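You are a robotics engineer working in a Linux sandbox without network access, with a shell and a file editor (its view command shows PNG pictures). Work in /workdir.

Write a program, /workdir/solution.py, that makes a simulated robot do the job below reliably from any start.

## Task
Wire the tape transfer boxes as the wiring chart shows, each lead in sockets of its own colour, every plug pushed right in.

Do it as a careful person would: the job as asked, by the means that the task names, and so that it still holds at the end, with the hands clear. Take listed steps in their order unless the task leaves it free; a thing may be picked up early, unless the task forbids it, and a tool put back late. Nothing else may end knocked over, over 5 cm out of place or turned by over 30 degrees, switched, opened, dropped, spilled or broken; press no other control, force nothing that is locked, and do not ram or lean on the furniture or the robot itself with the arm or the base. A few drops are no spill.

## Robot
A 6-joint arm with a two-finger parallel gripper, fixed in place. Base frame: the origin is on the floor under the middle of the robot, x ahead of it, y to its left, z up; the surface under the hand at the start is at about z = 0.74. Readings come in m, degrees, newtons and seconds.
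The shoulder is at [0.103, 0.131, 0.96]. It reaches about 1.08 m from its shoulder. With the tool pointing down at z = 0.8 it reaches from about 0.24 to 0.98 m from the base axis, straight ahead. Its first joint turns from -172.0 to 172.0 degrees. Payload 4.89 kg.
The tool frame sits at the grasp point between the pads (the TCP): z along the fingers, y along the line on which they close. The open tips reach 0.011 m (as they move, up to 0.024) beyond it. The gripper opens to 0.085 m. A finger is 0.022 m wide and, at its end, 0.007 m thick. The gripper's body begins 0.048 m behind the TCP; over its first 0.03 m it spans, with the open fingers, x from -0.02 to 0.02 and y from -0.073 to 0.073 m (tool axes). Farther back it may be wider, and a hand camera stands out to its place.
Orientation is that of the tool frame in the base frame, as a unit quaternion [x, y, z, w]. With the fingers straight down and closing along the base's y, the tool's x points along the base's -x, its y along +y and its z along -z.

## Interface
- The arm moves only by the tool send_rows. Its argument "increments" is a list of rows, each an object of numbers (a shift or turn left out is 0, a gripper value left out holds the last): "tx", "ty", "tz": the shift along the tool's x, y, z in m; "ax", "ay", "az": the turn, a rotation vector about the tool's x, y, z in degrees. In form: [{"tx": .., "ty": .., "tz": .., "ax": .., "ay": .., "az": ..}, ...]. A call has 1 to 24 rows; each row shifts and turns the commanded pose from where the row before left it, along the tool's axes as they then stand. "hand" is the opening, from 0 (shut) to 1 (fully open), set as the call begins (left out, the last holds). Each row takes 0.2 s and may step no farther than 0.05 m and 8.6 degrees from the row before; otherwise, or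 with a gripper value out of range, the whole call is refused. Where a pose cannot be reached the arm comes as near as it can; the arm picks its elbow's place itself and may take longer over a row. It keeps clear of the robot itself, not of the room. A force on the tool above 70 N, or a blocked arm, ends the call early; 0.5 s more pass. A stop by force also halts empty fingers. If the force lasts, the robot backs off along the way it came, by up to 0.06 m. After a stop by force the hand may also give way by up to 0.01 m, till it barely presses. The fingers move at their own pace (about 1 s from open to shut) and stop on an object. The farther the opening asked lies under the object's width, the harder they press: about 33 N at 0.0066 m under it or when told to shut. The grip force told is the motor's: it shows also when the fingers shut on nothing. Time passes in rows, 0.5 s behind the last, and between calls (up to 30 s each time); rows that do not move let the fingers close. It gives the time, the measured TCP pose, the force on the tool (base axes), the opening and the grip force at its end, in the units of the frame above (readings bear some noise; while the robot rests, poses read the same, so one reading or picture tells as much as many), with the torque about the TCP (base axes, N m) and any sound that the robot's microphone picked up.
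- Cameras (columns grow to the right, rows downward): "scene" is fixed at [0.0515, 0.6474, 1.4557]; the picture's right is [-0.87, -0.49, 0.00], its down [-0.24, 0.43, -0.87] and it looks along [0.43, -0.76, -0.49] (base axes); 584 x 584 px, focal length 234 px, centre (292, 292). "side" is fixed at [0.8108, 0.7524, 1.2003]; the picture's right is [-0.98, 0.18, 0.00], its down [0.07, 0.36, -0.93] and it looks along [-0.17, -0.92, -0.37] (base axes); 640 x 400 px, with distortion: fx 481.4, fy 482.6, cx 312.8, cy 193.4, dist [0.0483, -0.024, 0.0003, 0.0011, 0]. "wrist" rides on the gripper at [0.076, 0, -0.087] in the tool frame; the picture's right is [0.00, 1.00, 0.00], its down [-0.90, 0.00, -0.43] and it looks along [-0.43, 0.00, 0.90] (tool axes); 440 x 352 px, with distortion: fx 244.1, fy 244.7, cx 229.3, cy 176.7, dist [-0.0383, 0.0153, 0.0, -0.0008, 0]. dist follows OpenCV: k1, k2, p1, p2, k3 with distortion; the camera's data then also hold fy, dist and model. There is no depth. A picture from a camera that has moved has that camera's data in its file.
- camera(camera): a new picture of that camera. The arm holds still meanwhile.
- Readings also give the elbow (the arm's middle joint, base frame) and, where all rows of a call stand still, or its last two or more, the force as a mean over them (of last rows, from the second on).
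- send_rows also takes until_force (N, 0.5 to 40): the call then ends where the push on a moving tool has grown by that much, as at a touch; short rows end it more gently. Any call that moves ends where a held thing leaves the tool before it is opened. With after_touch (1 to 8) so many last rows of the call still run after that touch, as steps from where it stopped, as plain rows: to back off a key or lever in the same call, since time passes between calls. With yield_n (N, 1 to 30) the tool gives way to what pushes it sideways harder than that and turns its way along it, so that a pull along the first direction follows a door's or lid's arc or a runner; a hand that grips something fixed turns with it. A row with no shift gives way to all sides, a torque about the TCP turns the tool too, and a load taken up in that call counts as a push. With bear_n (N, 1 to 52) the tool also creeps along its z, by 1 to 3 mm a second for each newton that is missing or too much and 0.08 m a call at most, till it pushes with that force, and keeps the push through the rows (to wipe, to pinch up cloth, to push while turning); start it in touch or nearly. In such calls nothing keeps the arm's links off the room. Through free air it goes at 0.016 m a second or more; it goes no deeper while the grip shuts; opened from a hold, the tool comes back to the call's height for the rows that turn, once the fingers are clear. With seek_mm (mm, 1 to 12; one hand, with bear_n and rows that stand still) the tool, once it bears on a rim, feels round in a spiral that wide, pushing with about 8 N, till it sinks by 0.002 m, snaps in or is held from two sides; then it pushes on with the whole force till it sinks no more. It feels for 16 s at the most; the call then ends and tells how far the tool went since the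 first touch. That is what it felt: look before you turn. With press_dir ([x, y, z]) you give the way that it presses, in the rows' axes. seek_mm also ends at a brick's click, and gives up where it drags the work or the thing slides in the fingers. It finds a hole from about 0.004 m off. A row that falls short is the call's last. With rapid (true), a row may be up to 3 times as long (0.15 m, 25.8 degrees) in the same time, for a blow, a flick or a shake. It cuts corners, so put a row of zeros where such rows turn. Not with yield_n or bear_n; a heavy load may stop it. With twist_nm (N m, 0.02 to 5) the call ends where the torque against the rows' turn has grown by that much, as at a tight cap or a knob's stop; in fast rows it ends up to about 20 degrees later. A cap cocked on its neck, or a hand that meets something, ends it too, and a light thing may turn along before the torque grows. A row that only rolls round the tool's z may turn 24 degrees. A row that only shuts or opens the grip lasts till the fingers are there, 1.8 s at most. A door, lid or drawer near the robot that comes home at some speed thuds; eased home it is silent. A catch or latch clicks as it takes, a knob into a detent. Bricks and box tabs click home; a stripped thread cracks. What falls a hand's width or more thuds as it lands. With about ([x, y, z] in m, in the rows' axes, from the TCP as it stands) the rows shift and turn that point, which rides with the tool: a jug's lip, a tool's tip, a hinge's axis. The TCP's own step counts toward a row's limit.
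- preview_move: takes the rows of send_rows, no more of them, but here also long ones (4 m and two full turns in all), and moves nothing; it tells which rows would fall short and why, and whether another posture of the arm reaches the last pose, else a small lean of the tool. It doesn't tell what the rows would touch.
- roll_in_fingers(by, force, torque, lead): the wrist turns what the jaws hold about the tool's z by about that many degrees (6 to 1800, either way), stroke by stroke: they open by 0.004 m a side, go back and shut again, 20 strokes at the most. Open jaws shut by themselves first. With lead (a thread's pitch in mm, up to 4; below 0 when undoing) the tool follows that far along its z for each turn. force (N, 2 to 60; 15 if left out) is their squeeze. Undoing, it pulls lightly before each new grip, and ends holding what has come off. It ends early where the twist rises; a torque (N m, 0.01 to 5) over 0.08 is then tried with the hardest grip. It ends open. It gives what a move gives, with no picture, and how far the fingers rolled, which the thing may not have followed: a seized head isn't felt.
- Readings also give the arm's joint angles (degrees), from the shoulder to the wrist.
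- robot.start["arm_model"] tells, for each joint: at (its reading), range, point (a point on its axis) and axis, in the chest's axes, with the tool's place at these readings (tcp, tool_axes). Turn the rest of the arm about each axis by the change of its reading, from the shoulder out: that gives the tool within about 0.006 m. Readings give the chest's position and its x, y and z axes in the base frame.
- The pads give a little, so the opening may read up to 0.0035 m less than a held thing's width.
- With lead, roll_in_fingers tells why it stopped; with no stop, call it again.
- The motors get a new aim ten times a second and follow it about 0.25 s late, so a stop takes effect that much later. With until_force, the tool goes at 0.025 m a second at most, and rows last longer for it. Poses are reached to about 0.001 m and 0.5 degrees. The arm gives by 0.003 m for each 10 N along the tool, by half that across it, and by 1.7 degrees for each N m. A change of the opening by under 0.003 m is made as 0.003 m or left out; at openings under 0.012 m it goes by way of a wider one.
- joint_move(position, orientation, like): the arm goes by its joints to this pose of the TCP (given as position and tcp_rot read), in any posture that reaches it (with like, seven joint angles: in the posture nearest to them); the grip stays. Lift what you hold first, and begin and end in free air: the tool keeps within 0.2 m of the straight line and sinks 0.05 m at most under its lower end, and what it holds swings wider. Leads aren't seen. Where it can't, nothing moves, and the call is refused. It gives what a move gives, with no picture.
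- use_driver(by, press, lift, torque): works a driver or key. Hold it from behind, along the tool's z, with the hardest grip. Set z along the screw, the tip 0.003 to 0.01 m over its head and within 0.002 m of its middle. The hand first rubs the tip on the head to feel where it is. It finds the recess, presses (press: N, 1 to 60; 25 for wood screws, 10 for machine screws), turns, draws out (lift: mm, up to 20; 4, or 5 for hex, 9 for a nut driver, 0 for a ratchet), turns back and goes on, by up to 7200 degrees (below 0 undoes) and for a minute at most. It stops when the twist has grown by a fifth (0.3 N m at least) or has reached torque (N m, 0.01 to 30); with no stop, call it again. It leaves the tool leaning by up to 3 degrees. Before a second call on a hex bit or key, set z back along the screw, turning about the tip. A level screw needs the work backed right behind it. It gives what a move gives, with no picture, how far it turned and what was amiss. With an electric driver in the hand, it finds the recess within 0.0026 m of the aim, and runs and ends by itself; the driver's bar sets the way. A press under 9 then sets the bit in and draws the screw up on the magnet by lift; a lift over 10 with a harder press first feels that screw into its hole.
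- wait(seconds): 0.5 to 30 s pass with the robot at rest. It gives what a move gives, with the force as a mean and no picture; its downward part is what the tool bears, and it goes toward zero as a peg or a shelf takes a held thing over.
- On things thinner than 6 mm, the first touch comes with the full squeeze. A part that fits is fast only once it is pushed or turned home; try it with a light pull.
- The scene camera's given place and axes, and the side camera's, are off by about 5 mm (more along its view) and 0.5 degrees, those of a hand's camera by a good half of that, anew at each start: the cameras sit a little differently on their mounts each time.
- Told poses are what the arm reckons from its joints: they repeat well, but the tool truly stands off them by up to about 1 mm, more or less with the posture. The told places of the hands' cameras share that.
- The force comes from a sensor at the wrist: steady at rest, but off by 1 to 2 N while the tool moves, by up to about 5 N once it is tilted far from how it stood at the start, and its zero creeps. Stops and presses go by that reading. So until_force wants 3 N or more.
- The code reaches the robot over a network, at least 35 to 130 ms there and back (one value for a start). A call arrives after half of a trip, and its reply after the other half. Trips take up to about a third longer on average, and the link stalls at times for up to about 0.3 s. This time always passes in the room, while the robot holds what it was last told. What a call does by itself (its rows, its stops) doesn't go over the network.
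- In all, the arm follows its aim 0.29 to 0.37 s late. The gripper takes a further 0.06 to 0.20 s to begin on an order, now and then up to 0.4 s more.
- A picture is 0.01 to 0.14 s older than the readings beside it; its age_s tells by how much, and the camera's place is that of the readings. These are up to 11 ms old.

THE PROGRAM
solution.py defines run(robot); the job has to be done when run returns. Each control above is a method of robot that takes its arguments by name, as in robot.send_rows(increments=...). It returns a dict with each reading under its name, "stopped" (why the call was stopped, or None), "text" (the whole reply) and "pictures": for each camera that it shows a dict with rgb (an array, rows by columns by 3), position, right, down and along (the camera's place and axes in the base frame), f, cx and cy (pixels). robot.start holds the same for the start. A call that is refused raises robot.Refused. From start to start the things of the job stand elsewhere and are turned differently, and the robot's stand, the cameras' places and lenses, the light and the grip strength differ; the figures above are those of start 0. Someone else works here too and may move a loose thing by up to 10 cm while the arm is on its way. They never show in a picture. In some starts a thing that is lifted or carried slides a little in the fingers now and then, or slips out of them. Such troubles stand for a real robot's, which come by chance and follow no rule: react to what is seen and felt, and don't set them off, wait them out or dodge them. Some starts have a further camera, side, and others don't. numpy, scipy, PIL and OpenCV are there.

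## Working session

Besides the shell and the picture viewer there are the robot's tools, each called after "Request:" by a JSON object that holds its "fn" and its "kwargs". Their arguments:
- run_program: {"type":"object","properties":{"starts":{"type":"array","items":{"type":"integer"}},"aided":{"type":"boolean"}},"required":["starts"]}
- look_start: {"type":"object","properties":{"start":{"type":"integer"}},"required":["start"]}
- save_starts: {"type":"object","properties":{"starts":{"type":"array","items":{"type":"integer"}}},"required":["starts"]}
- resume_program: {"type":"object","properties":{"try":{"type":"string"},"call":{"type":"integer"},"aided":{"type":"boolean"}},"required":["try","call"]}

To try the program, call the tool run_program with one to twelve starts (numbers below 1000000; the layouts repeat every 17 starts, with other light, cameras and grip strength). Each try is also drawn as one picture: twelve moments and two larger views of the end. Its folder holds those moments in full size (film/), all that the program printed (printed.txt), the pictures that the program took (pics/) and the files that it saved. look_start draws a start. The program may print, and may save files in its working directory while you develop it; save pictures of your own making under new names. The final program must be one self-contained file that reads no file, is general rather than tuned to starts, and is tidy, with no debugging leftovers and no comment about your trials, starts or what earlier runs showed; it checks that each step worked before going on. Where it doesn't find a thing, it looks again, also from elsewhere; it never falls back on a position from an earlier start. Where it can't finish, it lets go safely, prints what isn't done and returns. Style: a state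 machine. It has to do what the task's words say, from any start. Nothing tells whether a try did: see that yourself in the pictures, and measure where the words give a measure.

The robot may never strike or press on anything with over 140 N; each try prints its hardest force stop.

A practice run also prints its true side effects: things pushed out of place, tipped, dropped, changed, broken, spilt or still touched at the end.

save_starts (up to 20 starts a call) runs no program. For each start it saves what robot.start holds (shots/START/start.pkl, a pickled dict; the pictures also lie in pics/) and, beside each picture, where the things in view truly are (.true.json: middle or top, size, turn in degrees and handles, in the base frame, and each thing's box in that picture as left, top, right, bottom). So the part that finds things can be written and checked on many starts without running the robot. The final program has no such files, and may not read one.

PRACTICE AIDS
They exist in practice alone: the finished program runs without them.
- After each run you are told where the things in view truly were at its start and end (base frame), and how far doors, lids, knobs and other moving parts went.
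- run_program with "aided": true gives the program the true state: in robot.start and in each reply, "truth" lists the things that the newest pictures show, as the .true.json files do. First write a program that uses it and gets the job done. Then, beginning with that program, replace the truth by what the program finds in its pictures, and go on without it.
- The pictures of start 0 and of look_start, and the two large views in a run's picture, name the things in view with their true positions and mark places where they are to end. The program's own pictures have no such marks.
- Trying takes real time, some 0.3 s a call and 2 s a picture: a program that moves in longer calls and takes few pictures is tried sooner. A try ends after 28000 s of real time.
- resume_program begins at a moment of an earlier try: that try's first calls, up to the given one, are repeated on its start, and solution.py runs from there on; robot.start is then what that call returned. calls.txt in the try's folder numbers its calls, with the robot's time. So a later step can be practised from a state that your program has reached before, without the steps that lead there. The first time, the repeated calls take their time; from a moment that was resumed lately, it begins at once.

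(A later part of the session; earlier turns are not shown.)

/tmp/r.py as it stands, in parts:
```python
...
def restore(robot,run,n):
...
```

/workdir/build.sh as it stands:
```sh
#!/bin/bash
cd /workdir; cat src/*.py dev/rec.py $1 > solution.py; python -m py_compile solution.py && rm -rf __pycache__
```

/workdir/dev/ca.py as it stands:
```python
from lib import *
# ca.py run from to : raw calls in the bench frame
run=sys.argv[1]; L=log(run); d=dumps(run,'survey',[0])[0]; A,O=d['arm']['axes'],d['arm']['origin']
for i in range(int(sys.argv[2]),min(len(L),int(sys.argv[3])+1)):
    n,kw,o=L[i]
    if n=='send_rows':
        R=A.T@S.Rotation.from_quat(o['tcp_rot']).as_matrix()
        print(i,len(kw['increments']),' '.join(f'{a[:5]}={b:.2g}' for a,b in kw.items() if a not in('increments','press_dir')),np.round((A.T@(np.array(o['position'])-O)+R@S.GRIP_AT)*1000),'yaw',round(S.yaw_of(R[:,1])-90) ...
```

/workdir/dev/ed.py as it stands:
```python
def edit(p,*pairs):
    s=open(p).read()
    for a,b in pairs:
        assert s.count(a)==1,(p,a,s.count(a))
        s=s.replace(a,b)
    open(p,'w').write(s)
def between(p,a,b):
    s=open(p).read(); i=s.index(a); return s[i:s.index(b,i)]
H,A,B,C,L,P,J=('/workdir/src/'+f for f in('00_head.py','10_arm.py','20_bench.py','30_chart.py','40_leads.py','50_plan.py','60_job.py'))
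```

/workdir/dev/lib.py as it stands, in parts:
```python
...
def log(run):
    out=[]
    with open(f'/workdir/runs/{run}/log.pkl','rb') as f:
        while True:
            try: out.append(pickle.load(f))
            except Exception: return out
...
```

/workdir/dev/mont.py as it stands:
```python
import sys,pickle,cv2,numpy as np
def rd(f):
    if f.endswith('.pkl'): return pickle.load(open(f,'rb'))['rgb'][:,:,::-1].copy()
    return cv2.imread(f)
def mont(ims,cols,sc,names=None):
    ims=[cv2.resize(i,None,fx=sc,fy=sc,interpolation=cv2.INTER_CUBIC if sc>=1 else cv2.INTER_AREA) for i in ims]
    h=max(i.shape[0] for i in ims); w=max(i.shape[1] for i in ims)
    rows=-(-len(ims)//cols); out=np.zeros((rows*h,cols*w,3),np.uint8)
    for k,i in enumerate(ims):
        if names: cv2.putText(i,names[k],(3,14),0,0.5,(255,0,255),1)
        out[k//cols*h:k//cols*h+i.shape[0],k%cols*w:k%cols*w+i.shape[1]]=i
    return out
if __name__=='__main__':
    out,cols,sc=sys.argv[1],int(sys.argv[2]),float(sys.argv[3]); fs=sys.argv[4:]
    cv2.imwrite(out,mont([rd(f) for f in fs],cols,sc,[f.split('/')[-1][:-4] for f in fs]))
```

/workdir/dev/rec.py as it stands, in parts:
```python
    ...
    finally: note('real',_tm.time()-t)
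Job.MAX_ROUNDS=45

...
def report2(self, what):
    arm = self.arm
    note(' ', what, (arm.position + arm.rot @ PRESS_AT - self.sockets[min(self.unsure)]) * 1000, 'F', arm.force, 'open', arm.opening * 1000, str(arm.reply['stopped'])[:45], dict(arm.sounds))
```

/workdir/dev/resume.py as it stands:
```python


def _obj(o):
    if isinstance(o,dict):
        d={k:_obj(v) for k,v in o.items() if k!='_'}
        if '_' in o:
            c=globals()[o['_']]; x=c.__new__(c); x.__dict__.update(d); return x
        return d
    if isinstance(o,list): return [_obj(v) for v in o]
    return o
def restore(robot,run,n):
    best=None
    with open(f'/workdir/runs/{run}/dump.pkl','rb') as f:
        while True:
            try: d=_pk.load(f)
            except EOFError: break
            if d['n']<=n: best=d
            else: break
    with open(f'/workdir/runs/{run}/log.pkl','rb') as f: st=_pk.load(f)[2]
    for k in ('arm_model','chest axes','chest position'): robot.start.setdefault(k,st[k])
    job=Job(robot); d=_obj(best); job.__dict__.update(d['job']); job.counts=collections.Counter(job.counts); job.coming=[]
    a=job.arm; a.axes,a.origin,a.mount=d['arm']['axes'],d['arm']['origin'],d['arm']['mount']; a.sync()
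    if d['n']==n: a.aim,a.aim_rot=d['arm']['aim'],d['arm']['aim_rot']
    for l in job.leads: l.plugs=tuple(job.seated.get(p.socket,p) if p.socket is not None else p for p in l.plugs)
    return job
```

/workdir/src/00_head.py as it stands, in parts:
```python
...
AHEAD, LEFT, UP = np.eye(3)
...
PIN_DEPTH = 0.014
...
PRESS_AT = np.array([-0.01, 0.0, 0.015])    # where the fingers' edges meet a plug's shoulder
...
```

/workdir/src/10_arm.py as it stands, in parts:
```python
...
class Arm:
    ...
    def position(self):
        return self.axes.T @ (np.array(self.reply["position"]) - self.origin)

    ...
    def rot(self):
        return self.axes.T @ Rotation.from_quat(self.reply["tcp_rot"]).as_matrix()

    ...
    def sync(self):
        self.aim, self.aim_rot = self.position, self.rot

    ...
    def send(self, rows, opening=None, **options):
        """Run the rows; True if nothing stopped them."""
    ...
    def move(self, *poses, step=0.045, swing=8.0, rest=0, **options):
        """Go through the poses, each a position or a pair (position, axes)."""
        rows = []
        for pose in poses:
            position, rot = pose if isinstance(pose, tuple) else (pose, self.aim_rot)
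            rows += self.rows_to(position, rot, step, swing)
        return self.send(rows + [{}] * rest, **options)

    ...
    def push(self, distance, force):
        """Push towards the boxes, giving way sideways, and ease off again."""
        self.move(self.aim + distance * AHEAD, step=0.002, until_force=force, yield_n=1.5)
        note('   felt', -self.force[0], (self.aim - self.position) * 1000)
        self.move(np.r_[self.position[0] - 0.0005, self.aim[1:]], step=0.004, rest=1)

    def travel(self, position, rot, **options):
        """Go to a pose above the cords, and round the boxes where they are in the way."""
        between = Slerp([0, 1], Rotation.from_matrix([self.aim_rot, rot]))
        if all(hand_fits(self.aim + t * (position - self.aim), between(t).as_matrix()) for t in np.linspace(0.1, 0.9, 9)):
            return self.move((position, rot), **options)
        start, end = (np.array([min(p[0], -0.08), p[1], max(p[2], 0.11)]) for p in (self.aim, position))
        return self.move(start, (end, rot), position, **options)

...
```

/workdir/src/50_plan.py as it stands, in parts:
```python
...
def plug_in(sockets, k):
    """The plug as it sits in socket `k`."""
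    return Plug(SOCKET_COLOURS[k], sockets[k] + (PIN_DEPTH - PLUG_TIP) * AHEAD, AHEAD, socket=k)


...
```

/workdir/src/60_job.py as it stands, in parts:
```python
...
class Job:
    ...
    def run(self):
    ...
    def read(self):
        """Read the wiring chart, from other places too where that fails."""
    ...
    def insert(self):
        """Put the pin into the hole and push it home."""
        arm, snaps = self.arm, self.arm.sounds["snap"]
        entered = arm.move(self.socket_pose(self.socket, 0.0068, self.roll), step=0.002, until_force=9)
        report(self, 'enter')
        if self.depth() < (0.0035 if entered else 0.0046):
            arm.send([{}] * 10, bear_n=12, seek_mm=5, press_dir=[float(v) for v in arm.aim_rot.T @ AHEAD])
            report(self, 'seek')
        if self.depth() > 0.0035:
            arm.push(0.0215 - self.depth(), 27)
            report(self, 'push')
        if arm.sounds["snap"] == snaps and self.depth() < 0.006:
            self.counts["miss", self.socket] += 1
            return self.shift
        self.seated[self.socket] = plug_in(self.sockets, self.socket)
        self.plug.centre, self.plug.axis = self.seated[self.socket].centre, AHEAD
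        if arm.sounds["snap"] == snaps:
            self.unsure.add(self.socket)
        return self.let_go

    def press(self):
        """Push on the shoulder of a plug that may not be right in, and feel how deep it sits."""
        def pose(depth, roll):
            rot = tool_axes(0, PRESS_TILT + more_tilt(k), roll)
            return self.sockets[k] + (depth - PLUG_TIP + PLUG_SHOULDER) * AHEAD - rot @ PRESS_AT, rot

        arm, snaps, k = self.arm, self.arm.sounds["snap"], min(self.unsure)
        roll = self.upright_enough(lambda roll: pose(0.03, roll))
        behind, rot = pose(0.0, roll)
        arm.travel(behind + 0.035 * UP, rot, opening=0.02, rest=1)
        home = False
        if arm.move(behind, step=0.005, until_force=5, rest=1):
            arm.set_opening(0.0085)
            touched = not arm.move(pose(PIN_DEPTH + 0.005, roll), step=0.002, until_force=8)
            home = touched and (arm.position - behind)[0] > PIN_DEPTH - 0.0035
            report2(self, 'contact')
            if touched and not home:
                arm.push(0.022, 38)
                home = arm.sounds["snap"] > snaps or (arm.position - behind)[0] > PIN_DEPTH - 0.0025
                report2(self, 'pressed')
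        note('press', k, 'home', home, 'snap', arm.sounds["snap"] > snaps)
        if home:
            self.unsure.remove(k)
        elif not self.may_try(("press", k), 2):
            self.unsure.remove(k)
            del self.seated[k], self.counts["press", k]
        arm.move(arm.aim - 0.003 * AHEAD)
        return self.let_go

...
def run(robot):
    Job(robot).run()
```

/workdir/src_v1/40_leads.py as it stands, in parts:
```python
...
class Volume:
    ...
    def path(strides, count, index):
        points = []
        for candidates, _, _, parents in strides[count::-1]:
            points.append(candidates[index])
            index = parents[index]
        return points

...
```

```bash
cd /workdir/dev && python - <<'E'
from lib import *
L=log('027_start71')
for i in (79,80,81,88,89,97,98,106,107):
    n,kw,o=L[i]
    print(i,o['time'],o['stopped'],'|',o['text'][:600].replace('\n',' '))
    print()
E
grep -n -B3 -A25 "felt" ../runs/027_start71/log.txt | tail -60
```

```text
79 2376.8 stopped in row 7: the force on the tool changed by as much as was asked; the commanded pose now lies on the row's line, as far along as the tool got | time: 2376.8 position: [0.7176, -0.173, 0.8018] tcp_rot: [0.376, 0.911, -0.067, 0.156] contact_force: [1.3, 2.4, -0.6] wrist_torque: [-0.26, 0.29, -0.11] opening: 0.0126 finger_force: 34.4 joint angles: [-23.5, 36.5, 0.0, 104.1, 158.9, 97.3, 20.2] elbow: [0.295, -0.094, 1.301] joints allow a turn about the tool's z of: [150.0, -190.0] chest position: [-0.0, -0.0001, 0.9599] chest axes: [[1.0, 0.0, 0.0], [0.0, 1.0, 0.0], [0.0, 0.0, 1.0]] stopped in row 7: the force on the tool changed by as much as was asked; the commanded pose now lies on the row's line, as far along as the tool got

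80 2392.3 stopped in row 10: it sank and bears again, or is held from two sides; the commanded pose is now the measured one | time: 2392.3 position: [0.7201, -0.1772, 0.8065] tcp_rot: [0.389, 0.906, -0.041, 0.16] contact_force: [0.7, 2.4, 0.1] mean force: [-4.48, 7.07, 0.49] wrist_torque: [-0.36, 0.19, -0.15] opening: 0.0126 finger_force: 34.5 joint angles: [-24.8, 36.0, 0.0, 104.0, 158.5, 94.2, 21.0] elbow: [0.2901, -0.0991, 1.304] joints allow a turn about the tool's z of: [150.0, -190.0] the tool went since the first touch: [0.0026, -0.0041, 0.0046] chest position: [-0.0, -0.0001, 0.9599] chest axes: [[1.0, 0.0, 0.0], [0.0, 1.0, 0.0], [0.0, 0.0, 1.0]] stopped in row 10: it sank and bears again, or is held from two

81 2394.2 stopped in row 7: the force on the tool changed by as much as was asked; the commanded pose now lies on the row's line, as far along as the tool got | time: 2394.2 position: [0.7211, -0.1778, 0.807] tcp_rot: [0.391, 0.908, -0.039, 0.145] contact_force: [0.1, 2.4, -2.1] wrist_torque: [-0.23, 0.14, -0.05] opening: 0.0126 finger_force: 35.3 joint angles: [-24.9, 36.0, 0.0, 102.7, 155.5, 94.0, 21.0] elbow: [0.2901, -0.0991, 1.304] joints allow a turn about the tool's z of: [150.0, -190.0] chest position: [-0.0, -0.0001, 0.9599] chest axes: [[1.0, -0.0001, 0.0], [0.0001, 1.0, 0.0], [0.0, 0.0, 1.0]] stopped in row 7: the force on the tool changed by as much as was asked; the commanded pose now lies on the row's line, as far along as the tool got

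88 2405.4 stopped in row 6: the force on the tool changed by as much as was asked; the commanded pose now lies on the row's line, as far along as the tool got | time: 2405.4 position: [0.7066, -0.1624, 0.7943] tcp_rot: [0.382, 0.92, -0.034, 0.079] contact_force: [1.6, 0.2, 1.0] wrist_torque: [-0.12, 0.21, -0.02] opening: 0.0081 finger_force: 0.4 joint angles: [-24.4, 36.2, 0.0, 100.7, 146.1, 93.6, 20.4] elbow: [0.2912, -0.0971, 1.3031] joints allow a turn about the tool's z of: [150.0, -190.0] chest position: [-0.0, -0.0001, 0.9599] chest axes: [[1.0, 0.0, 0.0], [0.0, 1.0, 0.0], [0.0, 0.0, 1.0]] stopped in row 6: the force on the tool changed by as much as was asked; the commanded pose now lies on the row's line, as far along as the tool got

89 2407.8 stopped in row 10: the force on the tool changed by as much as was asked; the commanded pose now lies on the row's line, as far along as the tool got | time: 2407.8 position: [0.7076, -0.1632, 0.7936] tcp_rot: [0.382, 0.922, -0.024, 0.052] contact_force: [-1.7, 2.8, 2.0] wrist_torque: [0.0, 0.22, 0.0] opening: 0.0085 finger_force: 0.3 joint angles: [-24.8, 36.7, 0.0, 98.3, 141.1, 92.4, 20.1] elbow: [0.2939, -0.1, 1.3011] joints allow a turn about the tool's z of: [150.0, -190.0] chest position: [-0.0, -0.0001, 0.9599] chest axes: [[1.0, -0.0002, 0.0001], [0.0002, 1.0, -0.0001], [-0.0001, 0.0001, 1.0]] stopped in row 10: the force on the tool changed by as much as was asked; the commanded pose now lies on the row's line, as far along as the to

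97 2420.7 stopped in row 7: the force on the tool changed by as much as was asked; the commanded pose now lies on the row's line, as far along as the tool got | time: 2420.7 position: [0.7081, -0.1641, 0.7937] tcp_rot: [0.381, 0.921, -0.033, 0.079] contact_force: [0.4, 1.8, 0.6] wrist_torque: [-0.16, 0.14, -0.01] opening: 0.0085 finger_force: 0.7 joint angles: [-24.5, 36.4, 0.0, 100.4, 145.9, 93.5, 20.1] elbow: [0.2929, -0.0979, 1.302] joints allow a turn about the tool's z of: [150.0, -190.0] chest position: [-0.0, -0.0001, 0.9599] chest axes: [[1.0, 0.0, 0.0], [0.0, 1.0, 0.0], [0.0, 0.0, 1.0]] stopped in row 7: the force on the tool changed by as much as was asked; the commanded pose now lies on the row's line, as far along as the tool got

98 2423.1 stopped in row 9: the force on the tool changed by as much as was asked; the commanded pose now lies on the row's line, as far along as the tool got | time: 2423.1 position: [0.7095, -0.1658, 0.794] tcp_rot: [0.38, 0.923, -0.024, 0.052] contact_force: [0.6, 3.2, 1.6] wrist_torque: [-0.25, 0.33, -0.04] opening: 0.0085 finger_force: 0.2 joint angles: [-24.9, 36.9, 0.0, 97.8, 140.8, 92.5, 19.7] elbow: [0.2949, -0.1009, 1.2999] joints allow a turn about the tool's z of: [150.0, -190.0] chest position: [-0.0, -0.0001, 0.9599] chest axes: [[1.0, -0.0001, 0.0001], [0.0001, 1.0, -0.0001], [-0.0001, 0.0001, 1.0]] stopped in row 9: the force on the tool changed by as much as was asked; the commanded pose now lies on the row's line, as far along as the

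106 2435.7 stopped in row 8: the force on the tool changed by as much as was asked; the commanded pose now lies on the row's line, as far along as the tool got | time: 2435.7 position: [0.7093, -0.1654, 0.7938] tcp_rot: [0.38, 0.921, -0.033, 0.079] contact_force: [0.8, 1.6, -0.5] wrist_torque: [-0.12, 0.29, -0.03] opening: 0.0089 finger_force: 0.4 joint angles: [-24.5, 36.5, 0.0, 100.1, 145.8, 93.5, 20.0] elbow: [0.2929, -0.099, 1.301] joints allow a turn about the tool's z of: [150.0, -190.0] chest position: [-0.0, -0.0001, 0.9599] chest axes: [[1.0, 0.0, 0.0], [0.0, 1.0, 0.0], [0.0, 0.0, 1.0]] stopped in row 8: the force on the tool changed by as much as was asked; the commanded pose now lies on the row's line, as far along as the tool got

107 2438.5 stopped in row 11: the force on the tool changed by as much as was asked; the commanded pose now lies on the row's line, as far along as the tool got | time: 2438.5 position: [0.714, -0.1701, 0.7949] tcp_rot: [0.382, 0.923, -0.021, 0.045] contact_force: [-2.6, 5.8, 2.9] wrist_torque: [-0.16, 0.32, -0.02] opening: 0.0089 finger_force: 0.1 joint angles: [-25.2, 37.5, 0.0, 96.1, 138.8, 92.2, 19.7] elbow: [0.2969, -0.104, 1.2971] joints allow a turn about the tool's z of: [150.0, -190.0] chest position: [-0.0001, -0.0001, 0.9599] chest axes: [[1.0, -0.0002, 0.0002], [0.0002, 1.0, -0.0001], [-0.0002, 0.0001, 1.0]] heard: snap stopped in row 11: the force on the tool changed by as much as was asked; the commanded pose now lies on the row's line, as

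25-insert 2374 78
26-  enter 8 tip [ 2.11  0.81 -1.04] F [-0.78  2.62 -0.6 ] open 12.6 stopped in row 7: the force on the tool chang {}
27-  seek 8 tip [6.58 0.16 3.23] F [-1.2   2.19  0.1 ] open 12.6 stopped in row 10: it sank and bears again, o {}
28:   felt 1.626 [0. 0. 0.]
29-  push 8 tip [7.09 0.21 2.76] F [-1.27  1.7  -1.5 ] open 12.6 None {}
30-let_go 2395 82
31-press 2399 84
32-  contact [-36.94   0.54   0.43] F [0.99 1.27 1.  ] open 8.1 stopped in row 6: the force on the tool chang {}
33:   felt 3.182 [0. 0. 0.]
34-  pressed [-36.59   0.69  -0.65] F [0.35 1.34 0.8 ] open 8.5 None {}
35-press 8 home False snap False
36-let_go 2410 91
37-press 2414 93
38-  contact [-34.69   0.45  -0.18] F [-0.99  1.56  0.6 ] open 8.5 stopped in row 7: the force on the tool chang {}
39:   felt 1.837 [0. 0. 0.]
40-  pressed [-33.34   0.21  -0.81] F [-0.85  2.55  1.5 ] open 8.5 None {}
41-press 8 home False snap False
42-let_go 2425 100
43-press 2429 102
44-  contact [-32.92   0.4   -0.08] F [-0.56  1.7  -0.5 ] open 8.9 stopped in row 8: the force on the tool chang {}
45:   felt 5.939 [0. 0. 0.]
46-  pressed [-27.4    0.28   0.17] F [-4.31  2.05  2.2 ] open 8.9 None {'snap': 1}
47-press 8 home True snap True
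48-let_go 2440 109
49-survey 2445 111
50-leads y c15 #0 #3 | w c64 #1 #5 | r c22 #2 #6 | y c43 #4 #9 | w c14 #7 #10 | r c23 #8 #11 | y c9 #12 #14 | w c17 #13 #15
51-plan 2455 121
52-finish 2455 121
53-done ()
54-real 300.9
```

```bash
cd /workdir/runs && for r in 017_* 018_* 026_* 027_*; do echo "$r ins=$(grep -c '^  enter' $r/log.txt) seek=$(grep -c '^  seek' $r/log.txt) presses: $(grep '^press [0-9]* home' $r/log.txt | awk '{printf "%s:%s/%s ",$2,substr($4,1,1),substr($6,1,1)}')"; done
```

```text
017_start40 ins=17 seek=0 presses: 12:T/F 14:T/F 14:F/F 14:T/F 14:F/F 14:F/F 
017_start43 ins=16 seek=0 presses: 13:T/F 
017_start44 ins=16 seek=0 presses: 
017_start45 ins=16 seek=1 presses: 
017_start47 ins=16 seek=0 presses: 14:T/T 
017_start48 ins=16 seek=1 presses: 14:T/T 
017_start49 ins=16 seek=0 presses: 
017_start50 ins=16 seek=0 presses: 7:T/T 
018_start51 ins=16 seek=1 presses: 5:F/F 5:T/T 
018_start52 ins=16 seek=1 presses: 
018_start53 ins=16 seek=1 presses: 
018_start54 ins=16 seek=0 presses: 
018_start55 ins=16 seek=0 presses: 
018_start56 ins=0 seek=0 presses: 
018_start58 ins=14 seek=1 presses: 14:F/F 14:T/T 
018_start59 ins=16 seek=0 presses: 
018_start63 ins=16 seek=0 presses: 
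026_start56 ins=16 seek=0 presses: 
026_start57 ins=16 seek=0 presses: 
026_start60 ins=16 seek=2 presses: 
026_start61 ins=16 seek=0 presses: 
026_start62 ins=16 seek=0 presses: 
026_start64 ins=16 seek=0 presses: 
026_start65 ins=16 seek=1 presses: 3:F/F 3:T/T 
026_start71 ins=16 seek=1 presses: 2:T/T 
026_start75 ins=16 seek=1 presses: 
027_start71 ins=1 seek=1 presses: 11:T/F 8:F/F 8:F/F 8:T/T 
```

```bash
cd /workdir/runs && for r in 018_* 026_* 027_*; do grep -h -A4 '^  seek' $r/log.txt | grep -E '^  (seek|push)|felt' | cut -c1-120 | sed "s/^/$r /"; done | head -70
```

```text
018_start51   seek 5 tip [9.62 0.78 1.42] F [-0.    0.14 -0.2 ] open 12.3 stopped in row 10: it sank and bears again, o {'snap': 13}
018_start51    felt 1.768 [0. 0. 0.]
018_start51   push 5 tip [9.67 0.84 0.72] F [-0.35  0.07 -1.  ] open 12.3 None {'snap': 13}
018_start52   seek 1 tip [13.23 -0.61 -0.73] F [ 1.13  0.42 -1.9 ] open 12.6 stopped in row 10: it sank and bears again, o {'snap': 
018_start52    felt 15.2 [ 6.5  -0.21 -0.4 ]
018_start52   push 1 tip [14.69 -0.38 -0.67] F [ 3.39  3.39 -3.  ] open 12.6 None {'snap': 3}
018_start53   seek 11 tip [ 8.61  0.97 -0.22] F [-1.27  0.14 -0.3 ] open 12.3 stopped in row 10: it sank and bears again, o {'snap':
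018_start53    felt 17.04 [ 6.03 -0.5   0.4 ]
018_start53   push 11 tip [14.83  1.16 -1.74] F [-0.64 -0.21 -4.6 ] open 12.3 None {'snap': 10}
018_start58   seek 14 tip [ 7.28 -0.23  0.14] F [-9.05 -6.08 -3.9 ] open 12 None {'snap': 13}
018_start58    felt 0.4952 [0. 0. 0.]
018_start58   push 14 tip [10.07 -0.24 -0.6 ] F [ 2.97 -0.57 -0.8 ] open 12 None {'snap': 13}
026_start60   seek 0 tip [ 8.14 -0.66 -0.59] F [-2.26 -1.13 -0.6 ] open 12.2 stopped in row 10: it sank and bears again, o {'snap': 
026_start60    felt 21.56 [ 8.9  -0.22  0.  ]
026_start60   push 0 tip [13.41 -1.21 -1.17] F [ 3.32  5.73 -2.3 ] open 12.2 None {'snap': 9}
026_start60   seek 13 tip [12.24 -0.15 -1.23] F [-1.7  0.7 -0.5] open 12.2 stopped in row 10: it sank and bears again, o {'snap': 15
026_start60    felt 15.77 [ 4.24 -0.08  0.1 ]
026_start60   push 13 tip [16.95 -0.08 -1.83] F [-2.19  0.35 -4.  ] open 12.2 None {'snap': 16}
026_start65   seek 3 tip [7.4  0.01 1.05] F [-3.04 -0.22  0.1 ] open 12.1 stopped in row 10: it sank and bears again, o {'snap': 3}
026_start65    felt -1.201 [0. 0. 0.]
026_start65   push 3 tip [ 8.65  0.02 -0.1 ] F [ 3.04  0.08 -0.4 ] open 12.1 None {'snap': 3}
026_start71   seek 2 tip [ 8.55  0.09 -2.  ] F [-1.98  1.98 -0.6 ] open 11.8 stopped in row 10: it sank and bears again, o {'snap': 
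026_start71    felt 25.03 [ 9.13 -0.42  0.3 ]
026_start71   push 2 tip [11.79  0.3  -3.38] F [ 0.07  8.27 -4.  ] open 11.8 None {'snap': 8}
026_start75   seek 9 tip [ 8.69  0.84 -1.15] F [-0.57 -0.71 -0.2 ] open 12.4 stopped in row 10: it sank and bears again, o {'snap': 
026_start75    felt 16.33 [6.59 0.7  0.  ]
026_start75   push 9 tip [14.73  0.04 -1.7 ] F [ 3.54  0.57 -3.8 ] open 12 None {'snap': 8}
027_start71   seek 8 tip [6.58 0.16 3.23] F [-1.2   2.19  0.1 ] open 12.6 stopped in row 10: it sank and bears again, o {}
027_start71    felt 1.626 [0. 0. 0.]
027_start71   push 8 tip [7.09 0.21 2.76] F [-1.27  1.7  -1.5 ] open 12.6 None {}
```

```bash
cd /workdir && cat dev/res.sh; ls dev; head -5 runs/027_start71/calls.txt; sed -n '1375,1392p' runs/027_start71/calls.txt | cut -c1-200; wc -l runs/027_start71/calls.txt; grep -n -B3 -A22 '^  seek 3' runs/026_start65/log.txt | cut -c1-150
```

```text
#!/bin/bash
# res.sh run call [statement] : build a solution that resumes at the survey of that call
cd /workdir; cat dev/resume.py > /tmp/r.py; cat >> /tmp/r.py <<F
def _run(robot):
    job=restore(robot,'$1',$2); job.locate=job.survey
    $3
    job.run()
F
./build.sh /tmp/r.py
ca.py
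e1.py
ed.py
fin.py
geo.py
gp.py
gv.py
hv.py
it.py
kin.py
lg.py
lib.py
loc.py
lp.py
m1.py
mont.py
mot.py
pl.py
pm.py
poses0.pkl
pp.py
ps.py
pu.py
rec.py
res.sh
resume.py
rl.py
se.py
sh.py
sm.py
st.py
sv.py
t1.py
t2.py
t3.py
t_cal.py
tv.py
zs.py
1 3.1 s send_rows
2 3.1 s camera
3 5.2 s send_rows
4 5.3 s camera
5 9.1 s send_rows
1375 2371.0 s send_rows
1376 2374.5 s send_rows
1377 2376.8 s send_rows
1378 2392.3 s send_rows
1379 2394.2 s send_rows
1380 2395.3 s send_rows
1381 2396.6 s send_rows
1382 2399.1 s send_rows
1383 2400.2 s send_rows
1384 2402.4 s send_rows
1385 2403.8 s send_rows
1386 2405.4 s send_rows
1387 2407.8 s send_rows
1388 2408.9 s send_rows
1389 2409.8 s send_rows
1390 2410.9 s send_rows
1391 2413.9 s send_rows
1392 2415.1 s send_rows
1420 runs/027_start71/calls.txt
103-carried True 0 12.1 [-0.99 -0.57  0.1 ] None
104-insert 326 169
105-  enter 3 tip [2.13 0.16 0.65] F [-0.85 -0.85  0.5 ] open 12.1 stopped in row 7: the force on the tool chang {'snap': 3}
106:  seek 3 tip [7.4  0.01 1.05] F [-3.04 -0.22  0.1 ] open 12.1 stopped in row 10: it sank and bears again, o {'snap': 3}
107-   felt -1.201 [0. 0. 0.]
108-  push 3 tip [ 8.65  0.02 -0.1 ] F [ 3.04  0.08 -0.4 ] open 12.1 None {'snap': 3}
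109-let_go 334 173
110-press 339 175
111-  contact [-35.52  -0.24  -1.18] F [-1.34 -0.78  0.8 ] open 8.5 stopped in row 7: the force on the tool chang {'snap': 3}
112-   felt 3.958 [0. 0. 0.]
113-  pressed [-34.69   0.37  -1.32] F [-0.35 -0.64  1.2 ] open 8.5 None {'snap': 3}
114-press 3 home False snap False
115-let_go 350.6 182
116-press 355.1 184
117-  contact [-34.87   0.52  -0.97] F [-1.91 -1.21  1.2 ] open 8.8 stopped in row 7: the force on the tool chang {'snap': 3}
118-   felt 4.169 [0. 0. 0.]
119-  pressed [-28.34   0.82  -0.25] F [-3.39 -2.13  2.2 ] open 8.8 None {'snap': 4}
120-press 3 home True snap True
121-let_go 366.9 191
122-survey 371.1 193
123-leads y c7 #0 #3 | r c8 #2 #6 | y c16 m37 -343/0.97 -298/0.97 | y c22 m62 83/0.96 36/0.95 | w c9 m59 264/0.91 237/0.91 | w c7 m74 -35/0.90 -82/0.8
124-plan 380.2 203
125-moves ((1.48 w 264 1 0 q) (1.68 w 237 5 0 q) (1.8 w -187 13 0 q) (2.14 w -228 15 1 q) (2.52 y -298 12 0 a) (3.04 w -35 7 2 q))
126-inspect 380.2 203
127-plug white [-81.04 264.45   5.84] 24.06 -1.218 ([-81.64 264.4    6.94] 23.6 -0.6534 0.8524)
128-take 393.9 207
```

```bash
cd /workdir/dev && python ca.py 026_start65 168 191; cat resume.py
```

```text
168 24 until=9 [-78. 299.  68.] yaw 0 [-0.7  0.3  0.4] [-0. -0. -0.] 12.1 None 
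169 17 until=9 [-35. 299.  39.] yaw 0 [-1.  -0.6  0.1] [ 0.1 -0.1 -0. ] 12.1 None 
170 7 until=9 [-27. 299.  41.] yaw 0 [-0.8 -0.8  0.5] [ 0.1 -0.   0. ] 12.1 stopped in row 7:  
171 10 bear_=12 seek_=5 [-21. 299.  41.] yaw 0 [-3.  -0.2  0.1] [ 0.1 -0.2  0. ] 12.1 stopped in row 10: 
172 8 until=27 yield=1.5 [-20. 299.  41.] yaw 0 [1.2 0.8 0.1] [ 0. -0.  0.] 12.1 stopped in row 7:  
173 2  [-20. 299.  41.] yaw 0 [ 3.   0.1 -0.4] [ 0.1 -0.2  0. ] 12.1 None 
174 1 hand=0.24 [-20. 299.  41.] yaw 0 [-1.3 -0.6 -0.1] [ 0.1 -0.1  0. ] 20.0 None 
175 6 until=6 [-37. 300.  89.] yaw 0 [-0.3 -1.1  0. ] [ 0.1 -0.   0. ] 20.0 None 
176 3 hand=0.24 [-51. 299.  67.] yaw 0 [ 0.3 -0.4  0.5] [0.1 0.1 0. ] 20.0 None 
177 9 until=5 [-50. 300.  32.] yaw 0 [ 0.  -0.6  1.1] [0.1 0.  0. ] 20.0 None 
178 1 hand=0.1 [-50. 300.  32.] yaw 0 [-0.1 -0.4  1.1] [0.1 0.  0. ] 8.5 None 
179 10 until=8 [-44. 299.  31.] yaw 0 [-1.3 -0.8  0.8] [ 0.1 -0.1  0. ] 8.5 stopped in row 7:  
180 11 until=38 yield=1.5 [-44. 299.  32.] yaw 0 [-4.  -1.   2.8] [ 0.1 -0.   0. ] 8.5 stopped in row 9:  
181 2  [-44. 299.  31.] yaw 0 [-0.4 -0.6  1.2] [0.1 0.  0. ] 8.5 None 
182 1  [-47. 300.  31.] yaw 0 [ 0.4 -0.6  0.2] [0.1 0.1 0. ] 8.5 None 
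183 1 hand=0.19 [-47. 299.  31.] yaw 0 [-0.1 -0.6  0.4] [0.1 0.  0. ] 16.4 None 
184 6 until=6 [-53. 300.  88.] yaw 0 [-0.1 -0.1  0.4] [ 0.  0. -0.] 16.4 None 
185 2 hand=0.24 [-50. 299.  67.] yaw 0 [-0.1 -0.1  0.9] [-0.  0.  0.] 20.3 None 
186 8 until=5 [-50. 299.  32.] yaw 0 [ 0.  -0.1  1. ] [0. 0. 0.] 20.3 None 
187 1 hand=0.1 [-50. 299.  32.] yaw 0 [-0.1  0.1  1.2] [-0.  0.  0.] 8.8 None 
188 10 until=8 [-44. 300.  31.] yaw 0 [-1.9 -1.2  1.2] [ 0.1 -0.1  0. ] 8.8 stopped in row 7:  
189 11 until=38 yield=1.5 [-37. 300.  33.] yaw -1 [-4.2 -1.5  2. ] [0.1 0.  0. ] 9.5 stopped in row 11: snap
190 2  [-38. 300.  32.] yaw 0 [-3.4 -2.1  2.2] [-0. -0. -0.] 8.8 None 
191 1  [-40. 300.  31.] yaw 0 [-0.4 -0.5  0.9] [ 0.1 -0.   0. ] 8.8 None 


def _obj(o):
    if isinstance(o,dict):
        d={k:_obj(v) for k,v in o.items() if k!='_'}
        if '_' in o:
            c=globals()[o['_']]; x=c.__new__(c); x.__dict__.update(d); return x
        return d
    if isinstance(o,list): return [_obj(v) for v in o]
    return o
def restore(robot,run,n):
    best=None
    with open(f'/workdir/runs/{run}/dump.pkl','rb') as f:
        while True:
            try: d=_pk.load(f)
            except EOFError: break
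            if d['n']<=n: best=d
            else: break
    with open(f'/workdir/runs/{run}/log.pkl','rb') as f: st=_pk.load(f)[2]
    for k in ('arm_model','chest axes','chest position'): robot.start.setdefault(k,st[k])
    job=Job(robot); d=_obj(best); job.__dict__.update(d['job']); job.counts=collections.Counter(job.counts); job.coming=[]
    a=job.arm; a.axes,a.origin,a.mount=d['arm']['axes'],d['arm']['origin'],d['arm']['mount']; a.sync()
    if d['n']==n: a.aim,a.aim_rot=d['arm']['aim'],d['arm']['aim_rot']
    for l in job.leads: l.plugs=tuple(job.seated.get(p.socket,p) if p.socket is not None else p for p in l.plugs)
    return job
```

```bash
cd /workdir && cat dev/resume.py > /tmp/r.py && cat >> /tmp/r.py <<'F'
def _run(robot):
    job=restore(robot,'026_start65',179); arm=job.arm
    def rep(w): print(w, np.round((arm.position+arm.rot@PRESS_AT-job.sockets[3])*1000,1), np.round(arm.force,1), arm.reply.get('mean force'), arm.reply['time'], str(arm.reply['stopped'])[:60], arm.reply.get('heard'))
    rep('start')
    for f in (20,28,36,44,50):
        arm.send([{}]*8, bear_n=f, press_dir=[float(v) for v in arm.aim_rot.T @ AHEAD]); rep(f)
        if arm.sounds['snap']: break
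    arm.move(np.r_[arm.position[0]-0.0005, arm.aim[1:]], step=0.004, rest=1); rep('eased')
F
./build.sh /tmp/r.py
```

```text
(no output)
```

Request:
{"fn": "resume_program", "kwargs": {"try": "026_start65", "call": 179}}

```text
start 65: the program ran to its end; ended at 359 s after 6 calls; force stops 0; side effects: rig yellow lead0 b is still touched; picture: runs/028_start65/film.png
truly, at the start (base frame, m): yellow lead middle [0.825, 0.038, 0.744]; yellow plug middle [0.936, -0.024, 0.746], turned -128.0 degrees; yellow plug middle [0.905, -0.059, 0.746], turned -138.0 degrees; white lead middle [0.712, -0.205, 0.742]; white plug middle [0.84, -0.201, 0.746], turned -99.0 degrees; white plug middle [0.832, -0.249, 0.746], turned -99.0 degrees; red lead middle [0.777, -0.008, 0.744]; red plug middle [0.869, -0.09, 0.746], turned -144.0 degrees; red plug middle [0.836, -0.126, 0.746], turned -141.0 degrees; yellow lead middle [0.55, -0.192, 0.742]; yellow plug middle [0.642, -0.28, 0.746], turned -144.0 degrees; yellow plug middle [0.603, -0.308, 0.746], turned -144.0 degrees; white lead middle [0.525, -0.352, 0.742]; white plug middle [0.626, -0.429, 0.746], turned -138.0 degrees; white plug middle [0.59, -0.461, 0.746], turned -138.0 degrees; red lead middle [0.626, -0.264, 0.742]
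truly, at the end (base frame, m): yellow lead middle [0.879, -0.086, 0.759]; yellow plug middle [1.024, -0.113, 0.78], turned -135.0 degrees; yellow plug middle [0.898, -0.23, 0.778], turned -135.0 degrees; white lead middle [0.71, -0.203, 0.742]; white plug middle [0.831, -0.21, 0.746], turned -111.0 degrees; white plug middle [0.832, -0.249, 0.746], turned -99.0 degrees; red lead middle [0.802, -0.18, 0.759]; red plug middle [0.962, -0.176, 0.78], turned -135.0 degrees; red plug middle [0.796, -0.341, 0.78], turned -135.0 degrees; yellow lead middle [0.55, -0.192, 0.743]; yellow plug middle [0.642, -0.28, 0.746], turned -144.0 degrees; yellow plug middle [0.603, -0.308, 0.746], turned -144.0 degrees; white lead middle [0.525, -0.352, 0.742]; white plug middle [0.626, -0.429, 0.746], turned -138.0 degrees; white plug middle [0.59, -0.461, 0.746], turned -138.0 degrees; red lead middle [0.626, -0.264, 0.742]
start [-35.4  -0.2  -1.2] [-1.3 -0.8  0.8] None 346.2 stopped in row 7: the force on the tool changed by as much a None
20 [-35.2   0.2  -1.2] [-19.5  -1.3   2. ] [-13.19, 11.17, 1.6] 348.6 None None
28 [-35.1   0.2  -1.1] [-27.3  -2.9   3.2] [-21.01, 16.79, 2.96] 350.9 None None
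36 [-35.    0.3  -1.2] [-35.5  -4.3   4.2] [-27.5, 21.64, 3.79] 353.3 None None
44 [-34.7   0.5  -0.9] [-44.1  -5.6   5.5] [-34.6, 26.66, 5.11] 355.6 None None
50 [-34.6   0.7  -0.9] [-50.4  -7.6   7. ] [-39.87, 29.48, 6.5] 358.0 None None
eased [-34.6   0.6  -0.9] [-47.8  -5.9   6.2] None 359.1 None None
```

```bash
cd /workdir && cat dev/resume.py > /tmp/r.py && cat >> /tmp/r.py <<'F'
def _run(robot):
    job=restore(robot,'026_start65',179); arm=job.arm
    def rep(w): print(w, np.round((arm.position+arm.rot@PRESS_AT-job.sockets[3])*1000,1), np.round(arm.force,1), arm.reply.get('mean force'), arm.reply['time'], str(arm.reply['stopped'])[:60], arm.reply.get('heard'))
    rep('start')
    robot.camera(camera='wrist')
    p0=arm.aim.copy()
    for d in (UP,-UP,LEFT,-LEFT):
        arm.move(p0, rest=1)
        arm.move(p0+0.003*d, step=0.001, bear_n=25, press_dir=[float(v) for v in arm.aim_rot.T @ AHEAD], rest=3); rep(d)
        if arm.sounds['snap']: break
        arm.sync()
    robot.camera(camera='wrist')
F
./build.sh /tmp/r.py
```

```text
(no output)
```

Request:
{"fn": "resume_program", "kwargs": {"try": "026_start65", "call": 179}}

```text
start 65: the program ran to its end; ended at 350 s after 4 calls; force stops 0; side effects: rig yellow lead0 b is still touched; picture: runs/029_start65/film.png
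truly, at the start (base frame, m): yellow lead middle [0.825, 0.038, 0.744]; yellow plug middle [0.936, -0.024, 0.746], turned -128.0 degrees; yellow plug middle [0.905, -0.059, 0.746], turned -138.0 degrees; white lead middle [0.712, -0.205, 0.742]; white plug middle [0.84, -0.201, 0.746], turned -99.0 degrees; white plug middle [0.832, -0.249, 0.746], turned -99.0 degrees; red lead middle [0.777, -0.008, 0.744]; red plug middle [0.869, -0.09, 0.746], turned -144.0 degrees; red plug middle [0.836, -0.126, 0.746], turned -141.0 degrees; yellow lead middle [0.55, -0.192, 0.742]; yellow plug middle [0.642, -0.28, 0.746], turned -144.0 degrees; yellow plug middle [0.603, -0.308, 0.746], turned -144.0 degrees; white lead middle [0.525, -0.352, 0.742]; white plug middle [0.626, -0.429, 0.746], turned -138.0 degrees; white plug middle [0.59, -0.461, 0.746], turned -138.0 degrees; red lead middle [0.626, -0.264, 0.742]
truly, at the end (base frame, m): yellow lead middle [0.881, -0.089, 0.76]; yellow plug middle [1.024, -0.113, 0.78], turned -135.0 degrees; yellow plug middle [0.902, -0.235, 0.78], turned -136.0 degrees; white lead middle [0.71, -0.203, 0.742]; white plug middle [0.831, -0.21, 0.746], turned -111.0 degrees; white plug middle [0.832, -0.249, 0.746], turned -99.0 degrees; red lead middle [0.802, -0.18, 0.759]; red plug middle [0.962, -0.176, 0.78], turned -135.0 degrees; red plug middle [0.796, -0.341, 0.78], turned -135.0 degrees; yellow lead middle [0.55, -0.192, 0.743]; yellow plug middle [0.642, -0.28, 0.746], turned -144.0 degrees; yellow plug middle [0.603, -0.308, 0.746], turned -144.0 degrees; white lead middle [0.525, -0.352, 0.742]; white plug middle [0.626, -0.429, 0.746], turned -138.0 degrees; white plug middle [0.59, -0.461, 0.746], turned -138.0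 degrees; red lead middle [0.626, -0.264, 0.742]
start [-35.4  -0.2  -1.2] [-1.3 -0.8  0.8] None 346.2 stopped in row 7: the force on the tool changed by as much a None
[0. 0. 1.] [-28.4   0.4   0.6] [-18.7  -2.5   1.1] [-12.77, 9.91, 0.94] 349.4 None snap
```

```bash
cd /workdir && rm -rf src_v5 && cp -r src src_v5 && python - <<'E'
import sys; sys.path.insert(0,'dev')
from ed import *
edit(A,('''    def travel(self''','''    def bear(self, force, *poses, **options):
        """Push towards the boxes with a steady force, while going through the poses and resting."""
        self.move(*poses, step=0.001, bear_n=force, press_dir=[float(v) for v in self.aim_rot.T @ AHEAD], **options)

    def travel(self'''))
edit(J,('''            arm.send([{}] * 10, bear_n=12, seek_mm=5, press_dir=[float(v) for v in arm.aim_rot.T @ AHEAD])
''','''            arm.bear(12, rest=10, seek_mm=5)
'''),
('''            if touched and not home:
                arm.push(0.022, 38)
                home = arm.sounds["snap"] > snaps or (arm.position - behind)[0] > PIN_DEPTH - 0.0025
                report2(self, 'pressed')
''','''            if touched and not home:
                for side in (UP, -UP, LEFT, -LEFT):     # a plug that sits askew jams until it is rocked
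                    arm.bear(28 + 7 * self.counts["press", k], np.r_[arm.aim[0], (behind + 0.0025 * side)[1:]], rest=4)
                    home = arm.sounds["snap"] > snaps or (arm.position - behind)[0] > PIN_DEPTH - 0.0025
                    report2(self, 'pressed')
                    if home:
                        break
                arm.bear(1, rest=6)
                report2(self, 'eased')
'''))
E
cat > /tmp/mk.sh <<'X'
#!/bin/bash
# mk.sh run call socket : resume at a press
cd /workdir; cat dev/resume.py > /tmp/r.py; cat >> /tmp/r.py <<F
def _run(robot):
    job=restore(robot,'$1',$2); k=$3
    job.seated[k]=plug_in(job.sockets,k); job.unsure={k}; job.locate=job.press; job.survey=lambda: None
    job.run()
    print(open('log.txt').read())
F
./build.sh /tmp/r.py
X
chmod +x /tmp/mk.sh; /tmp/mk.sh 026_start65 175 3; grep -n '^press [0-9.]* [0-9]*$' runs/018_start51/log.txt runs/018_start58/log.txt runs/017_start40/log.txt runs/027_start71/log.txt
```

```text
runs/018_start51/log.txt:412:press 1846 1126
runs/018_start51/log.txt:418:press 1860 1135
runs/018_start58/log.txt:335:press 996.3 517
runs/018_start58/log.txt:341:press 1010 526
runs/017_start40/log.txt:61:press 192.6 109
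runs/017_start40/log.txt:65:press 215.1 116
runs/017_start40/log.txt:72:press 236.5 133
runs/017_start40/log.txt:76:press 258.6 140
runs/017_start40/log.txt:83:press 279.2 157
runs/017_start40/log.txt:87:press 302.9 164
runs/027_start71/log.txt:6:press 2292 28
runs/027_start71/log.txt:31:press 2399 84
runs/027_start71/log.txt:37:press 2414 93
runs/027_start71/log.txt:43:press 2429 102
```

Request:
{"fn": "resume_program", "kwargs": {"try": "026_start65", "call": 175}}

```text
start 65: the program ran to its end; ended at 355 s after 9 calls; force stops 0; side effects: none; picture: runs/030_start65/film.png
truly, at the start (base frame, m): yellow lead middle [0.825, 0.038, 0.744]; yellow plug middle [0.936, -0.024, 0.746], turned -128.0 degrees; yellow plug middle [0.905, -0.059, 0.746], turned -138.0 degrees; white lead middle [0.712, -0.205, 0.742]; white plug middle [0.84, -0.201, 0.746], turned -99.0 degrees; white plug middle [0.832, -0.249, 0.746], turned -99.0 degrees; red lead middle [0.777, -0.008, 0.744]; red plug middle [0.869, -0.09, 0.746], turned -144.0 degrees; red plug middle [0.836, -0.126, 0.746], turned -141.0 degrees; yellow lead middle [0.55, -0.192, 0.742]; yellow plug middle [0.642, -0.28, 0.746], turned -144.0 degrees; yellow plug middle [0.603, -0.308, 0.746], turned -144.0 degrees; white lead middle [0.525, -0.352, 0.742]; white plug middle [0.626, -0.429, 0.746], turned -138.0 degrees; white plug middle [0.59, -0.461, 0.746], turned -138.0 degrees; red lead middle [0.626, -0.264, 0.742]
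truly, at the end (base frame, m): yellow lead middle [0.881, -0.09, 0.76]; yellow plug middle [1.024, -0.113, 0.78], turned -135.0 degrees; yellow plug middle [0.902, -0.235, 0.78], turned -135.0 degrees; white lead middle [0.71, -0.203, 0.742]; white plug middle [0.831, -0.21, 0.746], turned -111.0 degrees; white plug middle [0.832, -0.249, 0.746], turned -99.0 degrees; red lead middle [0.802, -0.18, 0.76]; red plug middle [0.962, -0.176, 0.78], turned -135.0 degrees; red plug middle [0.796, -0.341, 0.78], turned -135.0 degrees; yellow lead middle [0.55, -0.192, 0.743]; yellow plug middle [0.642, -0.28, 0.746], turned -144.0 degrees; yellow plug middle [0.603, -0.308, 0.746], turned -144.0 degrees; white lead middle [0.525, -0.352, 0.742]; white plug middle [0.626, -0.429, 0.746], turned -138.0 degrees; white plug middle [0.59, -0.461, 0.746], turned -138.0 degrees; red lead middle [0.626, -0.264, 0.742]
press 339 0
  contact [-35.51   0.6   -0.71] F [-1.63 -0.64  1.1 ] open 8.5 stopped in row 7: the force on the tool chang {}
  pressed [-28.25   0.51   1.21] F [-26.51  -3.37   0.8 ] open 8.8 None {'snap': 1}
  eased [-29.07  -0.08   2.4 ] F [-2.12 -0.57 -1.1 ] open 8.5 None {'snap': 1}
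press 3 home True snap True
let_go 351.3 7
<lambda> 355.4 9
```

```bash
cd /workdir && /tmp/mk.sh 026_start71 1298 8
```

```text
(no output)
```

Request:
{"fn": "resume_program", "kwargs": {"try": "027_start71", "call": 1382}}

```text
start 71: the program ran to its end; ended at 2459 s after 33 calls; force stops 0; side effects: none; picture: runs/031_start71/film.png
truly, at the start (base frame, m): yellow lead middle [0.786, 0.23, 0.744]; yellow plug middle [0.911, 0.208, 0.746], turned -113.0 degrees; yellow plug middle [0.9, 0.177, 0.746], turned -102.0 degrees; white lead middle [0.685, 0.071, 0.744]; white plug middle [0.801, 0.02, 0.746], turned -124.0 degrees; white plug middle [0.775, -0.019, 0.746], turned -126.0 degrees; red lead middle [0.834, 0.145, 0.743]; red plug middle [0.946, 0.072, 0.746], turned -128.0 degrees; red plug middle [0.907, 0.048, 0.746], turned -130.0 degrees; yellow lead middle [0.639, 0.079, 0.745]; yellow plug middle [0.683, -0.033, 0.746], turned -167.0 degrees; yellow plug middle [0.642, -0.054, 0.746], turned -169.0 degrees; white lead middle [0.492, -0.213, 0.742]; white plug middle [0.613, -0.253, 0.746], turned -119.0 degrees; white plug middle [0.59, -0.295, 0.746], turned -119.0 degrees; red lead middle [0.619, -0.067, 0.742]
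truly, at the end (base frame, m): yellow lead middle [0.868, 0.059, 0.766]; yellow plug middle [1.024, 0.099, 0.78], turned -134.0 degrees; yellow plug middle [0.902, -0.022, 0.78], turned -136.0 degrees; white lead middle [0.825, -0.002, 0.772]; white plug middle [0.992, 0.068, 0.78], turned -133.0 degrees; white plug middle [0.827, -0.098, 0.78], turned -134.0 degrees; red lead middle [0.83, 0.008, 0.772]; red plug middle [0.962, 0.037, 0.78], turned 45.0 degrees; red plug middle [0.796, -0.129, 0.78], turned 45.0 degrees; yellow lead middle [0.734, -0.11, 0.776]; yellow plug middle [0.691, -0.234, 0.78], turned -137.0 degrees; yellow plug middle [0.871, -0.054, 0.78], turned -134.0 degrees; white lead middle [0.645, -0.117, 0.757]; white plug middle [0.765, -0.159, 0.78], turned -136.0 degrees; white plug middle [0.66, -0.265, 0.78], turned -135.0 degrees; red lead middle [0.61, -0.186, 0.768]
press 2399 0
  contact [-37.34  -0.31   0.29] F [0.57 2.4  0.6 ] open 8.1 stopped in row 7: the force on the tool chang {}
  pressed [-35.58   0.    -0.28] F [-27.58  -0.41   1.2 ] open 8.5 None {}
  pressed [-35.61   0.06  -0.35] F [-28.64  -0.62   5.1 ] open 8.5 None {}
  pressed [-35.52   0.47  -0.43] F [-27.79  -5.15   5.1 ] open 8.9 None {}
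  pressed [-35.53   0.19  -0.34] F [-28.21   1.92   5.2 ] open 8.5 None {}
  eased [-36.08  -0.22  -0.46] F [-2.12  3.82  0.5 ] open 8.5 None {}
press 8 home False snap False
let_go 2417 10
press 2421 12
  contact [-34.73   0.31  -0.23] F [-0.92  2.76  0.2 ] open 8.9 stopped in row 7: the force on the tool chang {}
  pressed [-34.03   0.26  -0.12] F [-36.27   0.79   0.4 ] open 8.9 None {}
  pressed [-34.02   0.34  -0.04] F [-35.71  -0.48   6.6 ] open 8.9 None {}
  pressed [-34.08   0.55  -0.13] F [-34.23  -5.64   6.1 ] open 9.2 None {}
  pressed [-34.     0.4   -0.13] F [-35.78   1.71   8.3 ] open 8.9 None {}
  eased [-34.67   0.34  -0.46] F [-2.69  4.53  2.2 ] open 8.9 None {}
press 8 home False snap False
let_go 2439 22
press 2443 24
  contact [-34.35   0.33  -0.16] F [-1.27  1.84 -0.1 ] open 9.2 stopped in row 7: the force on the tool chang {}
  pressed [-26.84  -0.05   0.17] F [-40.38  -3.17   3.5 ] open 9.2 None {'snap': 1}
  eased [-27.57   0.05   0.7 ] F [-0.78  1.63 -0.2 ] open 8.1 None {'snap': 1}
press 8 home True snap True
let_go 2455 31
<lambda> 2459 33
```

```bash
cd /workdir && python - <<'E'
import sys; sys.path.insert(0,'dev')
from ed import *
edit(J,('28 + 7 * self.counts["press", k], np.r_[arm.aim[0], (behind + 0.0025 * side)[1:]]','32 + 9 * self.counts["press", k], np.r_[arm.aim[0], (behind + 0.003 * side)[1:]]'))
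E
/tmp/mk.sh 026_start71 1298 8
```

```text
(no output)
```

Request:
{"fn": "resume_program", "kwargs": {"try": "027_start71", "call": 1382}}

```text
start 71: the program ran to its end; ended at 2438 s after 21 calls; force stops 0; side effects: none; picture: runs/032_start71/film.png
truly, at the start (base frame, m): yellow lead middle [0.786, 0.23, 0.744]; yellow plug middle [0.911, 0.208, 0.746], turned -113.0 degrees; yellow plug middle [0.9, 0.177, 0.746], turned -102.0 degrees; white lead middle [0.685, 0.071, 0.744]; white plug middle [0.801, 0.02, 0.746], turned -124.0 degrees; white plug middle [0.775, -0.019, 0.746], turned -126.0 degrees; red lead middle [0.834, 0.145, 0.743]; red plug middle [0.946, 0.072, 0.746], turned -128.0 degrees; red plug middle [0.907, 0.048, 0.746], turned -130.0 degrees; yellow lead middle [0.639, 0.079, 0.745]; yellow plug middle [0.683, -0.033, 0.746], turned -167.0 degrees; yellow plug middle [0.642, -0.054, 0.746], turned -169.0 degrees; white lead middle [0.492, -0.213, 0.742]; white plug middle [0.613, -0.253, 0.746], turned -119.0 degrees; white plug middle [0.59, -0.295, 0.746], turned -119.0 degrees; red lead middle [0.619, -0.067, 0.742]
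truly, at the end (base frame, m): yellow lead middle [0.868, 0.059, 0.766]; yellow plug middle [1.024, 0.099, 0.78], turned -134.0 degrees; yellow plug middle [0.902, -0.022, 0.78], turned -136.0 degrees; white lead middle [0.825, -0.001, 0.772]; white plug middle [0.992, 0.068, 0.78], turned -133.0 degrees; white plug middle [0.827, -0.098, 0.78], turned -134.0 degrees; red lead middle [0.83, 0.008, 0.772]; red plug middle [0.962, 0.037, 0.78], turned 45.0 degrees; red plug middle [0.796, -0.129, 0.78], turned 45.0 degrees; yellow lead middle [0.734, -0.11, 0.776]; yellow plug middle [0.691, -0.234, 0.78], turned -137.0 degrees; yellow plug middle [0.871, -0.054, 0.78], turned -134.0 degrees; white lead middle [0.646, -0.117, 0.757]; white plug middle [0.765, -0.159, 0.78], turned -136.0 degrees; white plug middle [0.66, -0.265, 0.78], turned -135.0 degrees; red lead middle [0.611, -0.185, 0.768]
press 2399 0
  contact [-37.34  -0.31   0.29] F [0.57 2.4  0.6 ] open 8.1 stopped in row 7: the force on the tool chang {}
  pressed [-34.85   0.05   0.87] F [-30.62  -0.48   1.7 ] open 8.5 None {}
  pressed [-34.83  -0.01   0.85] F [-32.81  -1.12  10.3 ] open 8.5 None {}
  pressed [-35.12   0.37   0.22] F [-31.33  -7.69  11.4 ] open 8.1 None {}
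  pressed [-35.06   0.17   0.1 ] F [-32.38   1.29  11.7 ] open 8.1 None {}
  eased [-35.05   0.11   0.08] F [-1.27  3.68  5.6 ] open 8.1 None {}
press 8 home False snap False
let_go 2418 10
press 2422 12
  contact [-34.5   -0.12   0.09] F [-0.56  2.83  1.4 ] open 8.5 stopped in row 7: the force on the tool chang {}
  pressed [-27.05   0.14   0.96] F [-40.52  -0.05   5.1 ] open 8.9 None {'snap': 1}
  eased [-28.03   0.18   1.56] F [-3.32  1.49 -1.2 ] open 8.5 None {'snap': 1}
press 8 home True snap True
let_go 2434 19
<lambda> 2438 21
```

```bash
cd /workdir && python - <<'E'
import sys; sys.path.insert(0,'dev')
from ed import *
edit(J,('32 + 9 * self.counts["press", k]','40 + 5 * self.counts["press", k]'))
E
sed -i 's/^Job.MAX_ROUNDS=45/#Job.MAX_ROUNDS=45/' dev/rec.py; ./build.sh
```

```text
(no output)
```

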